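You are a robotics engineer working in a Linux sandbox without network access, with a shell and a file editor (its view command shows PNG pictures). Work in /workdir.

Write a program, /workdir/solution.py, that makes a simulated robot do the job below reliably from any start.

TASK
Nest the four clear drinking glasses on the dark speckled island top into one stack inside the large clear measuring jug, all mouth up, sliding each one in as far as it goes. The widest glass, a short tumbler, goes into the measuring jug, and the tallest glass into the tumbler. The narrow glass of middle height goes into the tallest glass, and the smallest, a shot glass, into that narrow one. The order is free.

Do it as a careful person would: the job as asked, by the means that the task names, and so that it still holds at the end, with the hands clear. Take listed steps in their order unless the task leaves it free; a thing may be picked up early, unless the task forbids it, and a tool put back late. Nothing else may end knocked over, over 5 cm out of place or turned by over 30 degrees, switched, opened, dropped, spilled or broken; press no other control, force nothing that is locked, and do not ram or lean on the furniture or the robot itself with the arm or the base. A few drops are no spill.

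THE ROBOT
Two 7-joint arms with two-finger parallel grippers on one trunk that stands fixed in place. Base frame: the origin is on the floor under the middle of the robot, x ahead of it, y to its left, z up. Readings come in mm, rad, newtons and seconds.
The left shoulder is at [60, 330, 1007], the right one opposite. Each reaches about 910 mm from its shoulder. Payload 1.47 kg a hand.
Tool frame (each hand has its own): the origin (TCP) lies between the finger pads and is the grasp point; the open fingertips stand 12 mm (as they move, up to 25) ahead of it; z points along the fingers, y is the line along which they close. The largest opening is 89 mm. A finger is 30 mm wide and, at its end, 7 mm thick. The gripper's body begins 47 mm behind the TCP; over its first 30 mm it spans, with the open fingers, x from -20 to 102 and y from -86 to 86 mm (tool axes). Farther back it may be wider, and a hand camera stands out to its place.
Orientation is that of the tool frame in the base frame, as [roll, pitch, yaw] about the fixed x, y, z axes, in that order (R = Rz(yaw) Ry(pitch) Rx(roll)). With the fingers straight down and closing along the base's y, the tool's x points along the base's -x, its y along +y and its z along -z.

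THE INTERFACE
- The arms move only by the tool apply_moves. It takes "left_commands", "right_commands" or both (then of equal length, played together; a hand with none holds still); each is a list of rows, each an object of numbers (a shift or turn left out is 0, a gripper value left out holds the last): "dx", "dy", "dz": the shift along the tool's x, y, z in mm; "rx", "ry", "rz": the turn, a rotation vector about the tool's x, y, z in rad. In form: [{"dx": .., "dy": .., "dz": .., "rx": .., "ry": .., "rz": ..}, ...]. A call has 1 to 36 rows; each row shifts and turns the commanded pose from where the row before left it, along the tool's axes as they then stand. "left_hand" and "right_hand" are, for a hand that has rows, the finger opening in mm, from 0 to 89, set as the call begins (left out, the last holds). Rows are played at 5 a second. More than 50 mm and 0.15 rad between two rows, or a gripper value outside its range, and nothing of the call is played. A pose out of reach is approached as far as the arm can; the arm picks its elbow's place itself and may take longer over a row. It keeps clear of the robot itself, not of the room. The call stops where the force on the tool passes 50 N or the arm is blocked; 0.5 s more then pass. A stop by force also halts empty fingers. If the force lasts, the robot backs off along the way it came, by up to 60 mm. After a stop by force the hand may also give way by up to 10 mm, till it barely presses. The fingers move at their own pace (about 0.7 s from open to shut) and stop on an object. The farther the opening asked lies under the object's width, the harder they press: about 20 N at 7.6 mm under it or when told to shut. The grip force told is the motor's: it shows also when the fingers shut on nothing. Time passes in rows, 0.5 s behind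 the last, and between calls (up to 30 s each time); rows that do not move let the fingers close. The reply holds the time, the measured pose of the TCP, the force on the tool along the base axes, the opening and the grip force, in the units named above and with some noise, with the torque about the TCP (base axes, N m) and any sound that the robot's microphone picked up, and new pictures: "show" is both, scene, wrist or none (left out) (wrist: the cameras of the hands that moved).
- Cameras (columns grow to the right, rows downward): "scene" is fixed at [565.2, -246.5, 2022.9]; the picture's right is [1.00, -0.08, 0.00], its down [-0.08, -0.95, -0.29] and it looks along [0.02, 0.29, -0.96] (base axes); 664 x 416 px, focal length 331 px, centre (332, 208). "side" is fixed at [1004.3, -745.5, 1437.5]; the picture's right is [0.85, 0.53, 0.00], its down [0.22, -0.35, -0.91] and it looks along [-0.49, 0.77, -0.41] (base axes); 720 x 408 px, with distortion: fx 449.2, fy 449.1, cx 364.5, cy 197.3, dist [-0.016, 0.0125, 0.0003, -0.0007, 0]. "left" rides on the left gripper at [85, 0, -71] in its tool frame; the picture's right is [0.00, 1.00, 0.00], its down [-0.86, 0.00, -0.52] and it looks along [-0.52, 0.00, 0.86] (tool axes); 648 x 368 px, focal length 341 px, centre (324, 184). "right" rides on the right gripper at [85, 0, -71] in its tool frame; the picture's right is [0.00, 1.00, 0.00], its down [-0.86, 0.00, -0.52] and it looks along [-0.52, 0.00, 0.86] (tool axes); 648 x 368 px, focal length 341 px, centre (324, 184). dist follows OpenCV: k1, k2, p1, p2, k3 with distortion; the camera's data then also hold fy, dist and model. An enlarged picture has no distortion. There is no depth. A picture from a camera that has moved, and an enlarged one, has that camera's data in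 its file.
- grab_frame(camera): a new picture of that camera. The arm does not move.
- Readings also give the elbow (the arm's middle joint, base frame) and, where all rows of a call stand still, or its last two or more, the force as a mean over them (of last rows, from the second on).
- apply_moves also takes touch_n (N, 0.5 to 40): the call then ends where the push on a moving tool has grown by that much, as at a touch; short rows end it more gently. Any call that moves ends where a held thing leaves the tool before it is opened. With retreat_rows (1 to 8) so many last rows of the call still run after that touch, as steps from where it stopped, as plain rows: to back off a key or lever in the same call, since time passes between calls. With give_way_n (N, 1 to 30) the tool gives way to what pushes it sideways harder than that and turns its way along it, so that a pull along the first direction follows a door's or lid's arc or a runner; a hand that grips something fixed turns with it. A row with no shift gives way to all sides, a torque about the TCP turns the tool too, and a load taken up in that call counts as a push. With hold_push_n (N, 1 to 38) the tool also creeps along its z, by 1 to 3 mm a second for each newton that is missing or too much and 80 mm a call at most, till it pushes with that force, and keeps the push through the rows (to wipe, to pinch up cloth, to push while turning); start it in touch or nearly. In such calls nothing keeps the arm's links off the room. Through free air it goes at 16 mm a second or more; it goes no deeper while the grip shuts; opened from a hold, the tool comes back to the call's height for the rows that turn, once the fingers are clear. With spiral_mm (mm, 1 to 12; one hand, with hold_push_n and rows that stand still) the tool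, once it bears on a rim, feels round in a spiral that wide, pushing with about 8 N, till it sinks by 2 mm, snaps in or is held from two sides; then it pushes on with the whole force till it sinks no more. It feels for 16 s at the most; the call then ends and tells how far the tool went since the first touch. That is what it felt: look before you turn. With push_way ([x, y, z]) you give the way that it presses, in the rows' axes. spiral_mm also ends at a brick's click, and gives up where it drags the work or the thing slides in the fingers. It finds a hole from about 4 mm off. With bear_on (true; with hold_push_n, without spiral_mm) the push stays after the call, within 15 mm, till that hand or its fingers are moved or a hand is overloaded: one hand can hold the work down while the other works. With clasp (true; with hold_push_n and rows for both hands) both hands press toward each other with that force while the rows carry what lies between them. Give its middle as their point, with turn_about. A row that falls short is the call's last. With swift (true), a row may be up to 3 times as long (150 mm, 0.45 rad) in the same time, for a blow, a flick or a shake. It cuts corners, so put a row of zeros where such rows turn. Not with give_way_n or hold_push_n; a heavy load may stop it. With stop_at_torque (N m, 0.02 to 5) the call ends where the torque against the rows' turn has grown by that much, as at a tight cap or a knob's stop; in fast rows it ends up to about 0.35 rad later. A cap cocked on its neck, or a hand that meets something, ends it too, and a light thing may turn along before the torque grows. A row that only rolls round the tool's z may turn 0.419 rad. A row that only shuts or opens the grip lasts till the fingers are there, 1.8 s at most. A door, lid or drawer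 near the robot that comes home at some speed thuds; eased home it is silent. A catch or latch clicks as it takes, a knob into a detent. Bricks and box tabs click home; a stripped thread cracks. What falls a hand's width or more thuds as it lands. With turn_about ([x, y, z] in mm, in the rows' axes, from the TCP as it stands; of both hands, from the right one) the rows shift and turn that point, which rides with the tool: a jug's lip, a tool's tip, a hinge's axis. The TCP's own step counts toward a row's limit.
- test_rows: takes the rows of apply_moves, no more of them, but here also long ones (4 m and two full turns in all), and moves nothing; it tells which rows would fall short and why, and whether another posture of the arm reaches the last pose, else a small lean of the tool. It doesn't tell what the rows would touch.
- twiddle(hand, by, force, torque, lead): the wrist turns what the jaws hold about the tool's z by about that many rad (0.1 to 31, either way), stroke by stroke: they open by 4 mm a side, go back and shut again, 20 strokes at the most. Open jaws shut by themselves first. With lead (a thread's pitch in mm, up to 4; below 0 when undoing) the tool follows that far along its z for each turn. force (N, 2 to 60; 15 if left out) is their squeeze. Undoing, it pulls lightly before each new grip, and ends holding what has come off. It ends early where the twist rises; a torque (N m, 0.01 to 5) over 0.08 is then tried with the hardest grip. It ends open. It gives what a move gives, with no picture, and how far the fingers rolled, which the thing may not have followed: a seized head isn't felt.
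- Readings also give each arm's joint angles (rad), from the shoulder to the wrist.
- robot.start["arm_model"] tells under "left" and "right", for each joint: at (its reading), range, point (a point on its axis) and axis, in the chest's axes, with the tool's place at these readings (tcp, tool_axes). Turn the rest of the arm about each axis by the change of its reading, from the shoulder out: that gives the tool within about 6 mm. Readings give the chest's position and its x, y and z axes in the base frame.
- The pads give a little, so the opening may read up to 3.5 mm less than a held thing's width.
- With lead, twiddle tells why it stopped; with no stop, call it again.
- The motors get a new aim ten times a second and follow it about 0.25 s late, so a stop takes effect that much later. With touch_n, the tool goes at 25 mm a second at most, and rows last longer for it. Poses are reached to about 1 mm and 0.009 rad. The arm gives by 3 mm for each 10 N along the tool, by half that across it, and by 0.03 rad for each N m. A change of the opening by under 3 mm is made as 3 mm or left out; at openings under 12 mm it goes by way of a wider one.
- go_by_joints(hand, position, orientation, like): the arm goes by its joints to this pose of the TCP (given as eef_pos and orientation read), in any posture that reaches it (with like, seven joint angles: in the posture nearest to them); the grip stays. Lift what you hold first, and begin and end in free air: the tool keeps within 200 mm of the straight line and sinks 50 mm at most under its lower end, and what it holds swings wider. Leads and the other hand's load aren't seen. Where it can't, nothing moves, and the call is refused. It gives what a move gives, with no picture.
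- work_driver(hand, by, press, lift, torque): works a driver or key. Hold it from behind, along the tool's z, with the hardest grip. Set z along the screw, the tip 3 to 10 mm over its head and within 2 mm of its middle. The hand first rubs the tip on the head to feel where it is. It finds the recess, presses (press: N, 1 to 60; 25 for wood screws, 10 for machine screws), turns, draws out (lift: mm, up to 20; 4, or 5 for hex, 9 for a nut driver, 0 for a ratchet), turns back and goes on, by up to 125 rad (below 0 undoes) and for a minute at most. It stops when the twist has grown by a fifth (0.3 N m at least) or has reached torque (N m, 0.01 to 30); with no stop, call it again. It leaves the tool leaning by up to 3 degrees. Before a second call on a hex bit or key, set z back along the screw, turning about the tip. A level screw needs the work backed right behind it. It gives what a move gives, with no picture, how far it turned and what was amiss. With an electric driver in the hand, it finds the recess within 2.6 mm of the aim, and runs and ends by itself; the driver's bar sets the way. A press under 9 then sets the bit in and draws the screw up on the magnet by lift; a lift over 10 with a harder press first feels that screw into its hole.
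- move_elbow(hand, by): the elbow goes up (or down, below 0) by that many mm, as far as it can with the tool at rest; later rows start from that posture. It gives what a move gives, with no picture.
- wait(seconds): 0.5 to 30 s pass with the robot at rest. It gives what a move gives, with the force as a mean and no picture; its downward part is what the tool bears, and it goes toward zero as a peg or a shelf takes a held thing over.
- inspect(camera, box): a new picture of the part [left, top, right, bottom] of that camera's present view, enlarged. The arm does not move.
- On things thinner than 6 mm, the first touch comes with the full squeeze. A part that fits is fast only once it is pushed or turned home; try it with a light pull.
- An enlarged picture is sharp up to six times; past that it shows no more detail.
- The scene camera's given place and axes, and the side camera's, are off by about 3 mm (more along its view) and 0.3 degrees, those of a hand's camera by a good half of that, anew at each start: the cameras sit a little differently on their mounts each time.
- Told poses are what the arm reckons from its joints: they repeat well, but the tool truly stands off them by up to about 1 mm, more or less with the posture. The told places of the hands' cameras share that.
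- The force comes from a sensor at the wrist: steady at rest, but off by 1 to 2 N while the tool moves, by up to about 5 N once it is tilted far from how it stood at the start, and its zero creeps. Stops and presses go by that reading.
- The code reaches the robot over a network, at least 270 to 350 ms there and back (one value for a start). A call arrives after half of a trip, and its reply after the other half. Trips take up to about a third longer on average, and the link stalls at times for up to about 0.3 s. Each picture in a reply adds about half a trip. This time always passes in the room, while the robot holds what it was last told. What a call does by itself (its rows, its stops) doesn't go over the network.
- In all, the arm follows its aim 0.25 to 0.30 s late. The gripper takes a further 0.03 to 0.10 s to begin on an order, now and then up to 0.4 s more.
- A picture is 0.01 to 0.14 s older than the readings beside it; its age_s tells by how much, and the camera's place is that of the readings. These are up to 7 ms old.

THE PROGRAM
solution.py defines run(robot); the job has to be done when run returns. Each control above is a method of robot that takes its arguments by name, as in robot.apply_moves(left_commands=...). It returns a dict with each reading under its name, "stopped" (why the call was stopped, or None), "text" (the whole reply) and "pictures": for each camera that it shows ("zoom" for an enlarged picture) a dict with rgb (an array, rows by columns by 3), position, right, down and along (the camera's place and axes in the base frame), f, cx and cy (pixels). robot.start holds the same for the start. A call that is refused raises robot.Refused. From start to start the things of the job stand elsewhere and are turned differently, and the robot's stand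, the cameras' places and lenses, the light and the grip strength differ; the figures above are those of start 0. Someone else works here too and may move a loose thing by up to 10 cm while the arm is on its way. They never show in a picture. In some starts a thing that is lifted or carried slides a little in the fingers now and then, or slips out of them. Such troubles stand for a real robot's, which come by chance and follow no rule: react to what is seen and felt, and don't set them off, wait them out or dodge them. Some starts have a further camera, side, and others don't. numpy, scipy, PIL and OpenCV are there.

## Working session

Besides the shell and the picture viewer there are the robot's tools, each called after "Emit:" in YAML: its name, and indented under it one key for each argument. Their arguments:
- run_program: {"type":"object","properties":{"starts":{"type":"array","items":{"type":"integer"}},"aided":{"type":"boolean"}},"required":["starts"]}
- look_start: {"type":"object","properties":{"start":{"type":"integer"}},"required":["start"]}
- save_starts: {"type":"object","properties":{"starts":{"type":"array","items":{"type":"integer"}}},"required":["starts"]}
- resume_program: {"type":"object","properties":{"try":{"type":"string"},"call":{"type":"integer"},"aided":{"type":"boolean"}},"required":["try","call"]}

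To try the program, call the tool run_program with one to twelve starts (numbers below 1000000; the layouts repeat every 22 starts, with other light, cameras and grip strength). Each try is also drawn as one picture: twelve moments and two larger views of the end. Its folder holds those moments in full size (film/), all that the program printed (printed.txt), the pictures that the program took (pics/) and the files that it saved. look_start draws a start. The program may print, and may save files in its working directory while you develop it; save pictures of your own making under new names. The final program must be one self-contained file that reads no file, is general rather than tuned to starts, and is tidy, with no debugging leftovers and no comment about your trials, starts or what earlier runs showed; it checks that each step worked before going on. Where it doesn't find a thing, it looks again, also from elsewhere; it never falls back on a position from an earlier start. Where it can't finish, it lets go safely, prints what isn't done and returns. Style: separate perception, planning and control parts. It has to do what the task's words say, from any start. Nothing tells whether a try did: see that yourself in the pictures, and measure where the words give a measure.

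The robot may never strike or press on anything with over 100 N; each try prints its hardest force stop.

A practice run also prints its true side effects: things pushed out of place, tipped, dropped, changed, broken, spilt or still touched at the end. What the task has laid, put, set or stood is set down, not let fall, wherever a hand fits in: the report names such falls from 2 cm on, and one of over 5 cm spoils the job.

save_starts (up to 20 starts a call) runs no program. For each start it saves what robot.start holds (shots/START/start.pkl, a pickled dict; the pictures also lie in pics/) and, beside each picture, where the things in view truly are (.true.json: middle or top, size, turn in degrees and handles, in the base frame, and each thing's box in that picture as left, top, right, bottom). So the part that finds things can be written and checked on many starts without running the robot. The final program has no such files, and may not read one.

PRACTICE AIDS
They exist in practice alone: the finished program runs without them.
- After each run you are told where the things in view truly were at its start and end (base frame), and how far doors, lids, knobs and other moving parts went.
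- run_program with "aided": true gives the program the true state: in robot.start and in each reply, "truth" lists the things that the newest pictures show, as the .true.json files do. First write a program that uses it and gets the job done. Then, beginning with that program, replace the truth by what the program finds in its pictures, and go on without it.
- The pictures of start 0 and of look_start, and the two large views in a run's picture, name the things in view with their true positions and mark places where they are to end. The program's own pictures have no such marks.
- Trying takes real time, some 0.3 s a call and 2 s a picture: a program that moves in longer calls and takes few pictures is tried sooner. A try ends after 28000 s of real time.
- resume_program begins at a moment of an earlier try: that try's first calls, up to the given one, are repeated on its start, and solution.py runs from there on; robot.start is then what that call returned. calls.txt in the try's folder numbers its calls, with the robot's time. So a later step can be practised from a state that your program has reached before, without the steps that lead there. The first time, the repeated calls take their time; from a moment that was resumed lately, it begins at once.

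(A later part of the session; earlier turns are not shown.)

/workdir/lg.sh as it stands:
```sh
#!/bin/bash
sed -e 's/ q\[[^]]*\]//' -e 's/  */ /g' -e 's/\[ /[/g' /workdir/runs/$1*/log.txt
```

```bash
cd /workdir; for s in 16 53 44 51 41; do echo == $s; ./lg.sh 017_start$s | cut -c1-260 | sed -e 's/STOP stopped in/STOP/' -e 's/: the held.*//' | awk '/^MOVE/{m=$0} {a[NR]=$0} /^Looking/{print m; for(i=NR-8;i<NR;i++)print a[i]; getline; print; exit}'; done; ./lg.sh 017_start45 | grep -E "MOVE|locate"; ./lg.sh 017_start44 | grep -E "MOVE"
```

```text
== 16
MOVE right narrow glass L34 s0 sk0,0 c49 $12 cpu 10
 66 t146.1 take/set_gap r [629.3 216.6 1018.9] gap 51.2/28 F[-1.7 1.8 0.9] HELD [0.1 1.3 -0.2] tilt 0
 67 t147.2 lift/view r [629.4 216.6 1018.9] gap 51.2/28 F[-1.6 1.9 0.7] HELD [0. 1.4 -0.2] tilt 0
 held [0.6 -0.1 0. ] tilt -1.9
 68 t150.3 lift/go r [626.5 213.8 1046.7] gap 51.2/28 F[-1.3 1.9 -2.1] HELD [0.5 0.6 0. ] tilt 0
 69 t151.4 lift/view r [626.5 213.8 1046.8] gap 51.2/28 F[-1.2 1.8 -1.9] HELD [0.5 0.6 -0.1] tilt 0
 held [0.6 -0.1 0. ] tilt -1.1
 70 t155.7 travel/go r [626.1 214.1 1116.8] gap 51.2/28 F[-1.6 1.7 -1.7] HELD [0.6 0.1 -0.1] tilt 1
 71 t157.8 travel/go r [611.2 155.4 1185.9] gap 0.0/18 F[-1.3 1.9 0.5] HELD [48.8 97.5 -197.2] tilt 88 [narrow glass now [588 265 925 88 0]] [shot glass now [577 286 925 88 0]] STOP row 4 (right hand)
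 72 t159.5 let_go/set_gap r [611.2 155.1 1186.4] gap 10.1/0 F[-1.3 1.7 0.8] [narrow glass now [585 264 924 88 0]] [shot glass now [574 284 925 88 0]]
== 53
MOVE left shot glass L10 s0 sk0,0 c61 $10 cpu 19
 88 t190.5 take/feel l [542.4 2.5 982.5] gap 70.8/0 F[0.4 0. -0.1]
 89 t192.7 take/set_gap l [542.2 2.2 982.9] gap 45.6/28 F[0.2 -0.3 -0.1] HELD [-0.3 0. -0.1] tilt 1
 90 t193.8 lift/view l [542.2 2.2 982.9] gap 45.6/28 F[-0.1 -0.5 -0.4] HELD [-0.3 0. -0.1] tilt 1
 held [1.3 0.6 2. ] tilt 1.3
 91 t196.2 lift/go l [540.6 4.5 1010. ] gap 45.1/27 F[0.4 0. -1.4] HELD [-1.8 -0.2 1.8] tilt 0
 92 t197.3 lift/view l [540.7 4.7 1009.9] gap 45.1/28 F[0. -0.5 -1.5] HELD [-1.8 -0.4 1.9] tilt 0
 held [2. 1.3 4. ] tilt 0.3
 93 t201.2 travel/go l [540. 4.4 1081.2] gap 0.0/22 F[0. -0.4 -0.4] HELD [85.1 -55.8 -114.4] tilt 87 [shot glass now [581 -91 922 87 0]] STOP row 15 (left hand)
 94 t202.8 let_go/set_gap l [540.5 4.5 1081.1] gap 10.1/0 F[0. 0.2 -0.4] [shot glass now [518 -121 922 87 0]]
== 44
MOVE right shot glass L64 s0 sk0,0 c40 $14 cpu 19
 83 t200.7 travel/feel r [878.6 -97.4 1027.8] gap 71.1/0 F[-0.7 0.1 -0.9]
 84 t201.9 take/view r [878.6 -97.5 1028.3] gap 71.1/0 F[-0.6 0.1 -0.9]
 locate shot glass moved 1.0 err [2.6 -0.2]
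 85 t205.4 take/feel r [904. -89. 980.6] gap 71.1/0 F[-0.7 0.2 -0.7]
 86 t207.8 take/set_gap r [903.8 -89.1 981.1] gap 47.6/28 F[-0.8 0.5 1.6] HELD [-2.6 0.1 -0. ] tilt 0
 87 t208.9 lift/view r [903.8 -89.1 981.1] gap 47.6/28 F[-0.8 0.4 1.7] HELD [-2.6 0.1 -0. ] tilt 0
 held [-0.1 -0.8 0. ] tilt -0.0
 88 t211.2 lift/go r [901.3 -89.9 1007.9] gap 20.1/3 F[-0.8 0.2 -0.8] STOP row 6 (right hand)
 89 t213.4 recover/withdraw r [901. -89.9 1148.8] gap 0.0/23 F[-0.8 0.3 -1.1] HELD [-1.7 0.6 -167.7] tilt 0
== 51
MOVE left tumbler L37 s0 sk0,0 c87 $14 cpu 20
154 t339.3 travel/feel l [504.3 299.1 1053.4] gap 88.9/0 F[-0.7 0.3 1.4]
155 t340.4 take/view l [504.3 299.3 1053.8] gap 88.9/0 F[-0.6 0.3 1.3]
 locate tumbler moved 0.6 err [-0.4 0.7]
156 t343.6 take/feel l [521. 298. 1005.2] gap 88.9/0 F[-0.9 0.3 1.4]
157 t345.3 take/set_gap l [520.9 298.1 1005.5] gap 69.3/28 F[-0.8 0.3 1.4] HELD [0.7 -0.7 0.5] tilt 0
158 t346.4 lift/view l [520.9 298.1 1005.5] gap 69.3/28 F[-1.2 0. 1.5] HELD [0.7 -0.7 0.5] tilt 0
 held [-0.1 -0.1 0. ] tilt -0.1
159 t349.0 lift/go l [518.2 298.2 1034.1] gap 0.0/22 F[-0.8 0. 1.3] HELD [0.3 0.1 -28.1] tilt 0 [tumbler now [523 298 950 0 0]] STOP row 6 (left hand)
160 t350.3 let_go/set_gap l [518.2 298.3 1034.4] gap 4.0/0 F[-0.7 0.2 1.4]
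== 41
MOVE left narrow glass L43 s0 sk0,0 c83 $13 cpu 12
 locate narrow glass moved 1.0 err [0.9 -1. ]
 79 t176.4 take/feel l [601.3 456.7 1017.8] gap 76.8/0 F[0.3 -0.2 -0.4]
 80 t178.6 take/set_gap l [601.3 456.9 1018.2] gap 52.0/28 F[0.2 0. -0.4] HELD [-0.6 0. 0.2] tilt 0
 81 t179.7 lift/view l [601.3 456.9 1018.2] gap 52.0/28 F[0.2 -0.1 -0.5] HELD [-0.6 0. 0.2] tilt 0
 held [0.6 -0.1 -2. ] tilt -0.1
 82 t181.9 lift/go l [598.8 455.8 1046.7] gap 51.3/28 F[0.1 -0.3 -2.2] HELD [0.2 1. -15.3] tilt 1
 83 t183.0 lift/view l [598.5 456. 1045.8] gap 51.3/28 F[0.1 -0.2 -2.5] HELD [0.4 0.7 -15.4] tilt 1
 held [1.3 -0.1 -14. ] tilt 0.0
 84 t184.7 lower/feel l [598.9 456. 1034.2] gap 51.3/28 F[0.6 -0.4 -1.5] HELD [1.2 1.6 -14.8] tilt 1
MOVE right tall glass[608 92] L16 s0 sk0,0 c118 $10 cpu 22
 locate tall glass moved 0.1 err [0.9 1.8]
 locate tall glass moved 1.3 err [-0.7 1.8]
MOVE left narrow glass L10 s0 sk0,0 c37 $10 cpu 30
 locate narrow glass moved 0.8 err [2.5 -1.5]
 locate tall glass moved 3.5 err [-1.3 -1.6]
 locate narrow glass moved 1.4 err [-0.5 -1.4]
MOVE right shot glass L37 s0 sk0,0 c60 $11 cpu 33
 locate shot glass moved 1.0 err [1.3 1.6]
 locate narrow glass moved 4.3 err [-0.4 2.9]
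 locate shot glass moved 2.1 err [-0.6 2.3]
MOVE left tumbler L37 s0 sk16,0 c7 $29 cpu 36
 locate tumbler moved 91.9 err [1.5 -1.3]
MOVE left tumbler L61 s0 sk0,0 c85 $22 cpu 16
MOVE right narrow glass L64 s0 sk0,0 c94 $18 cpu 18
MOVE right shot glass L64 s0 sk0,0 c40 $14 cpu 19
MOVE right shot glass L58 s0 sk0,0 c41 $14 cpu 24
```

```bash
cd /workdir && ls && wc -l src/*.py && cat src/a_head.py src/b_perc.py
```

```text
build.sh
dev
lg.sh
pics
runs
shots
solution.py
src
src_v1
start0
summ.py
v
   83 src/a_head.py
  192 src/b_perc.py
  216 src/c_perc2.py
  537 src/d_plan.py
  469 src/e_ctrl.py
 1497 total
"""Nest four clear drinking glasses into one stack inside the measuring jug.

Perception finds the vessels by their rims and feet and maps what else stands
on the island. Planning chooses the order of the moves and, for each, the hand,
its lean and its way. Control carries the moves out and checks every step by
sight and touch. Lengths are in mm and angles in degrees unless said otherwise.
"""

import heapq
import itertools
from contextlib import suppress
from dataclasses import dataclass, field, replace

import cv2
import numpy as np
from scipy import ndimage
from scipy.spatial.transform import Rotation, Slerp

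# ----------------------------------------------------------------------------
# The things of the job and the robot's build
# ----------------------------------------------------------------------------

TOP_Z = 900.0
BORDER_WIDTH = 56.0         # the plain wooden edge round the speckled top
CLUTTER_HEIGHT = 130.0      # allowed for any other thing on the island
OVERHANG = 45.0             # of such a thing beyond its foot, at the most
UP = np.array([0.0, 0.0, 1.0])


@dataclass(frozen=True)
class Vessel:
    name: str
    radius: float       # outside, at the rim
    foot_radius: float
    height: float
    seat: float         # its foot above the foot of the next larger one, nested

    @property
    def ring_radius(self):
        """Radius of the middle of the rim."""
        return self.radius - 1.7


JUG = Vessel("measuring jug", 60.0, 50.0, 145.0, 0.0)
TUMBLER = Vessel("tumbler", 35.0, 28.0, 100.0, 4.0)
TALL = Vessel("tall glass", 31.0, 24.8, 140.0, 17.0)
NARROW = Vessel("narrow glass", 27.0, 21.6, 110.0, 21.0)
SHOT = Vessel("shot glass", 24.0, 19.2, 75.0, 41.0)
VESSELS = (JUG, TUMBLER, TALL, NARROW, SHOT)
GLASSES = VESSELS[1:]
HOST = dict(zip(GLASSES, VESSELS))
GUEST = dict(zip(VESSELS, GLASSES))
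HANDLE_REACH, HANDLE_HEIGHT, SPOUT_REACH = 101.0, 132.0, 72.0
RIM_WIDTH = 3.0
FACET = 36.0                # a glass goes in deepest with its facets on its host's
JUG_WALL_WIDTH = 7.0        # between flat pads

SHOULDER = {"left": np.array([60.0, 330.0, 1007.0]),
            "right": np.array([60.0, -330.0, 1007.0])}
HAND_CAMERA = np.array([85.0, 0.0, -71.0])
FULL_GAP = 89.0
FINGER_HALF_WIDTH = 15.0


def fingertip(gap):
    """How far the fingertips stand ahead of the TCP; they swing on 55 mm links."""
    return np.sqrt(55.0 ** 2 - (gap / 2 - 9.0) ** 2) - 30.0


def heading(angle):
    """Level unit vectors (x, y) that point along the given angles."""
    angle = np.radians(angle)
    return np.stack([np.cos(angle), np.sin(angle)], axis=-1)


def bearing(vector):
    return float(np.degrees(np.arctan2(vector[1], vector[0])))


def length(vector):
    return float(np.linalg.norm(vector))


# ----------------------------------------------------------------------------
# Perception
# ----------------------------------------------------------------------------

GLASS_TINT = np.array([-0.85, 1.0, 0.0], np.float32)   # pale green rims and feet
JUG_HAZE = np.array([-0.45, 0.0, 1.0], np.float32)     # grey haze, blind to specks
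SPOKES = heading(np.arange(0.0, 360.0, 10.0))


@dataclass(frozen=True)
class Grid:
    """Level raster; arrays on it are indexed [x, y]."""
    origin: np.ndarray
    shape: tuple
    step: float

    @staticmethod
    def between(low, high, step):
        counts = np.ceil((np.asarray(high) - low) / step).astype(int) + 1
        return Grid(np.asarray(low, float), tuple(np.maximum(counts, 1)), step)

    @staticmethod
    def around(xy, half, step):
        return Grid.between(np.asarray(xy) - half, np.asarray(xy) + half, step)

    def padded(self, cells):
        shape = tuple(n + 2 * cells for n in self.shape)
        return Grid(self.origin - cells * self.step, shape, self.step)

    def place(self, index):
        return self.origin + self.step * np.asarray(index, float)

    def places(self):
        return self.place(np.moveaxis(np.indices(self.shape), 0, -1))

    def read(self, values, xy):
        """The values of the cells nearest to the places xy."""
        index = np.rint((xy - self.origin) / self.step).astype(int)
        index = np.clip(index, 0, np.array(self.shape) - 1)
        return values[index[..., 0], index[..., 1]]


WORK_LOW, WORK_HIGH = np.array([-100.0, -1280.0]), np.array([1160.0, 1280.0])


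class View:
    """A picture with its camera. Pixels that the own fingers hide are NaN."""

    def __init__(self, picture, tool=None):
        self.position = np.asarray(picture["position"], float)
        lens = np.array([[picture["f"], 0, picture["cx"] - 0.5],
                         [0, picture["f"], picture["cy"] - 0.5], [0, 0, 1]])
        self.rays = lens @ np.array([picture[k] for k in ("right", "down", "along")])
        self.rgb = np.array(picture["rgb"], np.float32)
        self.f = picture["f"]
        self.on_hand = tool is not None
        if self.on_hand:
            self._hide_fingers(*tool)

    def _hide_fingers(self, tcp, axes, gap):
        hidden = np.zeros(self.rgb.shape[:2], np.uint8)
        tip = fingertip(gap)
        for side, (half, thick, short) in itertools.product(
                (-1, 1), ((17, 9, -2), (11, 15, 8), (16, 40, 38))):
            box = itertools.product((-half, half),
                                    (side * (gap / 2 - 1), side * (gap / 2 + thick)),
                                    (tip - short, -45))
            outline = self.project(tcp + np.array(list(box)) @ axes.T)
            cv2.fillConvexPoly(hidden, cv2.convexHull(outline.astype(np.int32)), 1)
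        self.rgb[hidden > 0] = np.nan

    def hide_rim(self, middle, radius):
        ring = self.project(middle + np.pad(SPOKES, ((0, 0), (0, 1))) * radius)
        width = int(2 * RIM_WIDTH * self.f / length(middle - self.position))
        hidden = np.zeros(self.rgb.shape[:2], np.uint8)
        cv2.polylines(hidden, [np.rint(ring).astype(np.int32)], True, 1, width)
        self.rgb[hidden > 0] = np.nan

    def project(self, points):
        seen = (points - self.position) @ self.rays.T
        return seen[..., :2] / np.maximum(seen[..., 2:], 1.0)

    def cast(self, xy, height):
        """The spots of the top that lie behind points so high above it."""
        above = self.position[2] - TOP_Z
        return self.position[:2] + (xy - self.position[:2]) * above / (above - height)

    def pixel_size(self, z):
        return (self.position[2] - z) / self.f

    def sample(self, points, weights):
        """A mix of the colours, read where a 2-D array of points is seen."""
        at = self.project(points).astype(np.float32)
        return cv2.remap(self.rgb @ weights, at, None, cv2.INTER_LINEAR,
                         borderValue=np.nan)

    def level_image(self, grid, z, weights):
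        """A mix of the colours, as if all that is seen lay at height z."""
        image = self.rgb @ weights
        coarser = grid.step / self.pixel_size(z)
        if coarser > 1.2:
            image = cv2.GaussianBlur(image, (0, 0), 0.4 * coarser)
        corner = np.r_[grid.origin, z] - self.position
        warp = self.rays @ np.c_[[0, grid.step, 0], [grid.step, 0, 0], corner]
        return cv2.warpPerspective(image, warp, grid.shape[::-1], borderValue=np.nan,
                                   flags=cv2.INTER_LINEAR | cv2.WARP_INVERSE_MAP)

    def extent(self):
        """Lowest and highest (x, y) of the work area that the picture shows."""
        rows, columns = self.rgb.shape[:2]
        corners = np.array(list(itertools.product((0, columns), (0, rows), (1,))))
        rays = corners @ np.linalg.inv(self.rays).T
        steps = (TOP_Z - self.position[2]) / np.minimum(rays[:, 2:], -0.3)
        spots = np.clip(self.position[:2] + rays[:, :2] * steps, WORK_LOW, WORK_HIGH)
        return spots.min(axis=0), spots.max(axis=0)


def circle_score(view, grid, z, weights, bright, darks, contrast):
    """For each centre on the grid: on which share of the spokes the picture is
    brighter at the radius `bright` than at all the radii `darks`."""
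    pad = int(max(bright, *darks) / grid.step) + 2
    image = view.level_image(grid.padded(pad), z, weights)

    def at(offset):
        i, j = pad + np.rint(offset / grid.step).astype(int)
        return image[i:i + grid.shape[0], j:j + grid.shape[1]]

    total = np.zeros(grid.shape, np.float32)
    seen = np.zeros(grid.shape, np.float32)
    for spoke in SPOKES:
        ground = np.maximum.reduce([at(spoke * dark) for dark in darks])
        vote = np.clip((at(spoke * bright) - ground) / contrast - 0.25, 0.0, 1.0)
        known = ~np.isnan(vote)
        np.add(total, vote, out=total, where=known)
        seen += known
    return total / np.maximum(seen, 0.7 * len(SPOKES))


def rim_score(view, grid, vessel, z):
    blur = max(view.pixel_size(z), grid.step)
    if vessel is JUG:
        return circle_score(view, grid, z, JUG_HAZE, JUG.radius - 1 - 0.5 * blur,
                            [JUG.radius + 1.5 + 1.5 * blur], 12.0)
    ring, width = vessel.ring_radius, 2.8 + 1.2 * blur
    return circle_score(view, grid, z - 1, GLASS_TINT, ring,
                        [ring - width, ring + width], 12.0)


def foot_score(view, grid, vessel, z):
    blur = max(view.pixel_size(z), grid.step)
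    foot = vessel.foot_radius
    if vessel is JUG:
        return circle_score(view, grid, z + 2, JUG_HAZE, foot - 2 - blur,
                            [foot + 2 + 1.5 * blur], 8.0)
    return circle_score(view, grid, z + 6, GLASS_TINT, foot - 2 - blur,
                        [foot + 3 + 1.5 * blur], 14.0)


def standing_score(view, grid, vessel):
    """How well the vessel, standing on the top, fits at each place (0 to 1)."""
    return np.sqrt(rim_score(view, grid, vessel, TOP_Z + vessel.height)
                   * foot_score(view, grid, vessel, TOP_Z))


def band_score(view, grid, rims):
    """The same for a nest of glasses, given as {glass: height of its rim}. Its
    upper rims merge into one band, of which only the two edges are tested."""
    beyond = 0.8 + 1.2 * max(view.pixel_size(max(rims.values())), grid.step)

    def edge(glass, radius, way):
        return circle_score(view, grid, rims[glass] - 1, GLASS_TINT, radius - 1.3 * way,
                            [radius + beyond * way], 14.0)

    band = [glass for glass, z in rims.items() if z > max(rims.values()) - 25]
    outer = edge(band[0], band[0].ring_radius + RIM_WIDTH / 2, 1)
    inner = edge(band[-1], band[-1].ring_radius - RIM_WIDTH / 2, -1)
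    play = int(1.5 / grid.step) if len(band) > 1 else 0
    return np.sqrt(outer * ndimage.maximum_filter(inner, 2 * play + 1))


def peaks(score, grid, count):
    """The best (score, place) pairs that lie well apart."""
    score = cv2.GaussianBlur(score, (0, 0), 0.6)
    reach = int(30 / grid.step)
    found = []
    for _ in range(count):
        i, j = np.unravel_index(np.argmax(score), score.shape)
        found.append((float(score[i, j]), grid.place((i, j))))
        score[max(i - reach, 0):i + reach, max(j - reach, 0):j + reach] = 0
    return found
```

```bash
cd /workdir && cat src/c_perc2.py
```

```text
SURE_SCORE = 0.62


class Spotter:
    """Collects evidence from many views on where the vessels stand. `nests`
    gives, for each vessel sought, the rim heights of the glasses of its nest."""

    def __init__(self, nests):
        self.nests = nests
        self.sightings = {vessel: [] for vessel in nests}

    def add(self, view):
        grid = Grid.between(*view.extent(), 1.5)
        for vessel, rims in self.nests.items():
            fit = (band_score(view, grid, rims) if len(rims) > 1
                   else standing_score(view, grid, vessel))
            self.sightings[vessel] += [(*peak, view.on_hand) for peak in peaks(fit, grid, 4)]

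    def _guesses(self, vessel):
        """(support, place, sure) for each place, the best supported first."""
        left = sorted(self.sightings[vessel], key=lambda s: -s[0])
        guesses = []
        while left:
            middle = left[0][1]
            group = [s for s in left if length(s[1] - middle) < 20]
            left = [s for s in left if length(s[1] - middle) >= 20]
            close = [s for s in group if s[2] and s[0] >= SURE_SCORE]
            second = group[1][0] if len(group) > 1 else 0.0
            place = np.mean([s[1] for s in close], axis=0) if close else middle
            guesses.append((group[0][0] + 0.3 * second, place, bool(close)))
        return sorted(guesses, key=lambda guess: -guess[0])[:5]

    def verdict(self):
        """{vessel: (place, sure)} for the vessels that get a place of their own;
        only the tumbler may share the jug's."""
        def merit(choice):
            clash = any(length(a[1] - b[1]) < 42 and (one, other) != (JUG, TUMBLER)
                        for (one, a), (other, b) in itertools.combinations(choice, 2))
            return -1.0 if clash else sum(guess[0] ** 3 for _, guess in choice)

        options = [[*self._guesses(vessel), None] for vessel in self.nests]
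        choices = ([(vessel, guess) for vessel, guess in zip(self.nests, guesses) if guess]
                   for guesses in itertools.product(*options))
        return {vessel: guess[1:] for vessel, guess in max(choices, key=merit)}

    def missing(self):
        """The vessels that have not been seen for sure."""
        verdict = self.verdict()
        return [v for v in self.nests if v not in verdict or not verdict[v][1]]


def best_band(view, rims, grid):
    """(sharpness, score, place) of the best fit of a nest's rims on the grid."""
    score = band_score(view, grid, rims)
    sharpness, place = peaks(cv2.GaussianBlur(score, (0, 0), 1.2), grid, 1)[0]
    return sharpness, float(grid.read(score, place)), place


def find_rim(view, rims, xy, half):
    """Where a glass or a nest of glasses stands, if that is near xy, or None."""
    _, score, place = best_band(view, rims, Grid.around(xy, half, 0.7))
    return place if score > (0.45 if length(place - xy) < 20 else 0.6) else None


def find_held_rim(view, rims, xy):
    """How far (x, y, z) the glasses in the hand are from where they are taken
    to be, or None if they can't be made out."""
    grid = Grid.around(xy, 12.0, 0.7)
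    fits = [(*best_band(view, {glass: z + shift for glass, z in rims.items()}, grid), shift)
            for shift in np.arange(6.0, -20.0, -2.0)]
    _, score, place, shift = max(fits, key=lambda fit: fit[0])
    return np.r_[place - xy, shift] if score > 0.4 else None


def find_held_tilt(view, glass, rim, azimuth):
    """How far a held glass's foot has swung out toward the azimuth, from under
    the middle of its rim; zero if the foot can't be made out."""
    grid, drop = Grid.around(rim[:2], 24.0, 0.7), glass.height - 7
    score = circle_score(view, grid, rim[2] - drop, GLASS_TINT, glass.foot_radius - 2.5,
                         [glass.foot_radius + 1.5], 14.0)
    _, place = peaks(cv2.GaussianBlur(score, (0, 0), 2.0), grid, 1)[0]
    if grid.read(score, place) < 0.45:
        return 0.0
    return bearing((drop, (place - rim[:2]) @ heading(azimuth)))


def find_jug(view, xy, half, empty=True):
    """Where the jug stands, if that is near xy, or None."""
    grid = Grid.around(xy, half, 0.8)
    score = rim_score(view, grid, JUG, TOP_Z + JUG.height)
    if empty:
        foot = ndimage.maximum_filter(foot_score(view, grid, JUG, TOP_Z), 3)
        score = 0.65 * score + 0.35 * foot
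    best, place = peaks(score, grid, 1)[0]
    return place if best > 0.5 else None


def find_handle(views, xy):
    """The bearing of the jug's handle."""
    angles = np.arange(0.0, 360.0, 2.0)
    bars = xy + heading(angles)[:, None] * np.arange(70.0, 97.0, 2.0)[:, None]
    aside = 17.0 * heading(angles + 90)[:, None]
    height = np.full((*bars.shape[:2], 1), TOP_Z + HANDLE_HEIGHT - 4)
    votes = np.zeros(len(angles))
    for view in views:
        on, left, right = (view.sample(np.concatenate([bars + shift, height], axis=-1),
                                       JUG_HAZE) for shift in (0.0, aside, -aside))
        lead = np.nan_to_num(on - np.maximum(left, right))
        votes += np.clip(lead / 15.0, 0.0, 1.0).mean(axis=1) ** 2
    return float(angles[ndimage.gaussian_filter1d(votes, 2.0, mode="wrap").argmax()])


class Pattern:
    """The fine pattern that a view shows on the plane of the island top."""

    STEP = 2.0

    def __init__(self, view, grid):
        self.view = view
        warm = view.level_image(grid, TOP_Z, np.array([1.0, 0.3, -0.3], np.float32))
        seen = ~np.isnan(warm)
        tone = np.log(np.maximum(np.nan_to_num(warm), 0) + 25)
        detail = cv2.GaussianBlur(tone, (0, 0), 0.9) - cv2.GaussianBlur(tone, (0, 0), 3)
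        power = cv2.GaussianBlur(detail ** 2, (0, 0), 4)
        self.seen = ndimage.minimum_filter(seen, 7)
        self.detail = (detail / np.sqrt(power + 4e-4) * self.seen).astype(np.float32)
        self.bare = np.zeros(grid.shape, bool)

    def _alignment(self, other):
        """The small warp that lays the other's pattern on this one, or None."""
        half, slack = 12, 9
        both = ndimage.minimum_filter(self.seen & other.seen, 2 * half)
        here, there, far = [], [], half + slack
        for i, j in np.argwhere(both[far:-far:14, far:-far:14]) * 14 + far:
            match = cv2.matchTemplate(other.detail[i - far:i + far, j - far:j + far],
                                      self.detail[i - half:i + half, j - half:j + half],
                                      cv2.TM_CCOEFF_NORMED)
            _, best, _, (column, row) = cv2.minMaxLoc(match)
            if best > 0.7 and np.count_nonzero(match > 0.7 * best) < 14:
                here.append((j, i))
                there.append((j + column - slack, i + row - slack))
        if len(here) < 10:
            return None
        return cv2.estimateAffine2D(np.float32(here), np.float32(there),
                                    ransacReprojThreshold=1.5)[0]

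    def compare(self, other):
        """Marks as bare, in both views, where they show the same specks."""
        warp = self._alignment(other)
        if warp is None:
            return
        size = self.detail.shape[::-1]
        moved = cv2.warpAffine(other.detail, warp, size,
                               flags=cv2.INTER_LINEAR | cv2.WARP_INVERSE_MAP)
        both, own, others = (cv2.GaussianBlur(image, (0, 0), 2.6) for image in
                             (self.detail * moved, self.detail ** 2, moved ** 2))
        same = both > 0.82 * np.sqrt(own * others) + 0.03
        same = cv2.morphologyEx(same.astype(np.uint8), cv2.MORPH_OPEN, disc(5))
        self.bare |= same > 0
        other.bare |= cv2.warpAffine(same, warp, size, flags=cv2.INTER_NEAREST) > 0


def disc(radius):
    return cv2.getStructuringElement(cv2.MORPH_ELLIPSE, (2 * radius + 1,) * 2)


@dataclass
class Clutter:
    """What is known of the island top besides the five vessels."""
    grid: Grid
    distance: np.ndarray    # to the nearest other thing
    room: np.ndarray        # the same, counting the island's border too
    height: float = CLUTTER_HEIGHT


def map_clutter(views, rims):
    """Where two views agree on the specks, the top is bare and both lines of
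    sight are free; what no such line crosses may be something's body.
    `rims` holds the middles of the rims of the vessels, which are left out."""
    places = np.array([rim[:2] for rim in rims.values()])
    fine = Grid.between(places.min(axis=0) - 380, places.max(axis=0) + 380, Pattern.STEP)
    patterns = [Pattern(view, fine) for view in views]
    for one, other in itertools.combinations(patterns, 2):
        one.compare(other)

    grid = Grid.between(fine.origin, fine.place(fine.shape), 6.0)
    cells = grid.places()
    levels = np.arange(5.0, CLUTTER_HEIGHT - 10, 10.0)
    free = np.zeros((len(levels), *grid.shape), bool)
    for pattern in patterns:
        cast = pattern.view.cast
        sight = pattern.bare.astype(np.uint8)
        for vessel, rim in rims.items():
            outline = np.r_[cast(rim[:2] + SPOKES * (vessel.radius + 8), rim[2] - TOP_Z),
                            rim[:2] + SPOKES * (vessel.foot_radius + 14)]
            outline = ((outline - fine.origin) / fine.step)[:, ::-1].astype(np.int32)
            cv2.fillConvexPoly(sight, cv2.convexHull(outline), 1)
        for k, level in enumerate(levels):
            free[k] |= fine.read(sight, cast(cells, level)) > 0

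    def distance_to(mask):
        if not mask.any():
            return np.full(grid.shape, np.inf)
        return ndimage.distance_transform_edt(~mask) * grid.step

    bare = fine.read(np.any([pattern.bare for pattern in patterns], axis=0), cells)
    island = np.zeros(grid.shape, np.uint8)
    if bare.any():
        cv2.fillConvexPoly(island, cv2.convexHull(cv2.findNonZero(np.uint8(bare))), 1)
    inland = distance_to(~ndimage.binary_erosion(island)) > BORDER_WIDTH
    hidden = inland & ~free
    for vessel, rim in rims.items():
        hidden &= np.linalg.norm(cells - rim[:2], axis=-1) > vessel.radius + 20
    feet = ndimage.binary_opening(hidden[0], disc(2))
    things = hidden.any(axis=0) & (distance_to(feet) < OVERHANG)
    return Clutter(grid, distance_to(things), distance_to(things | ~inland))
```

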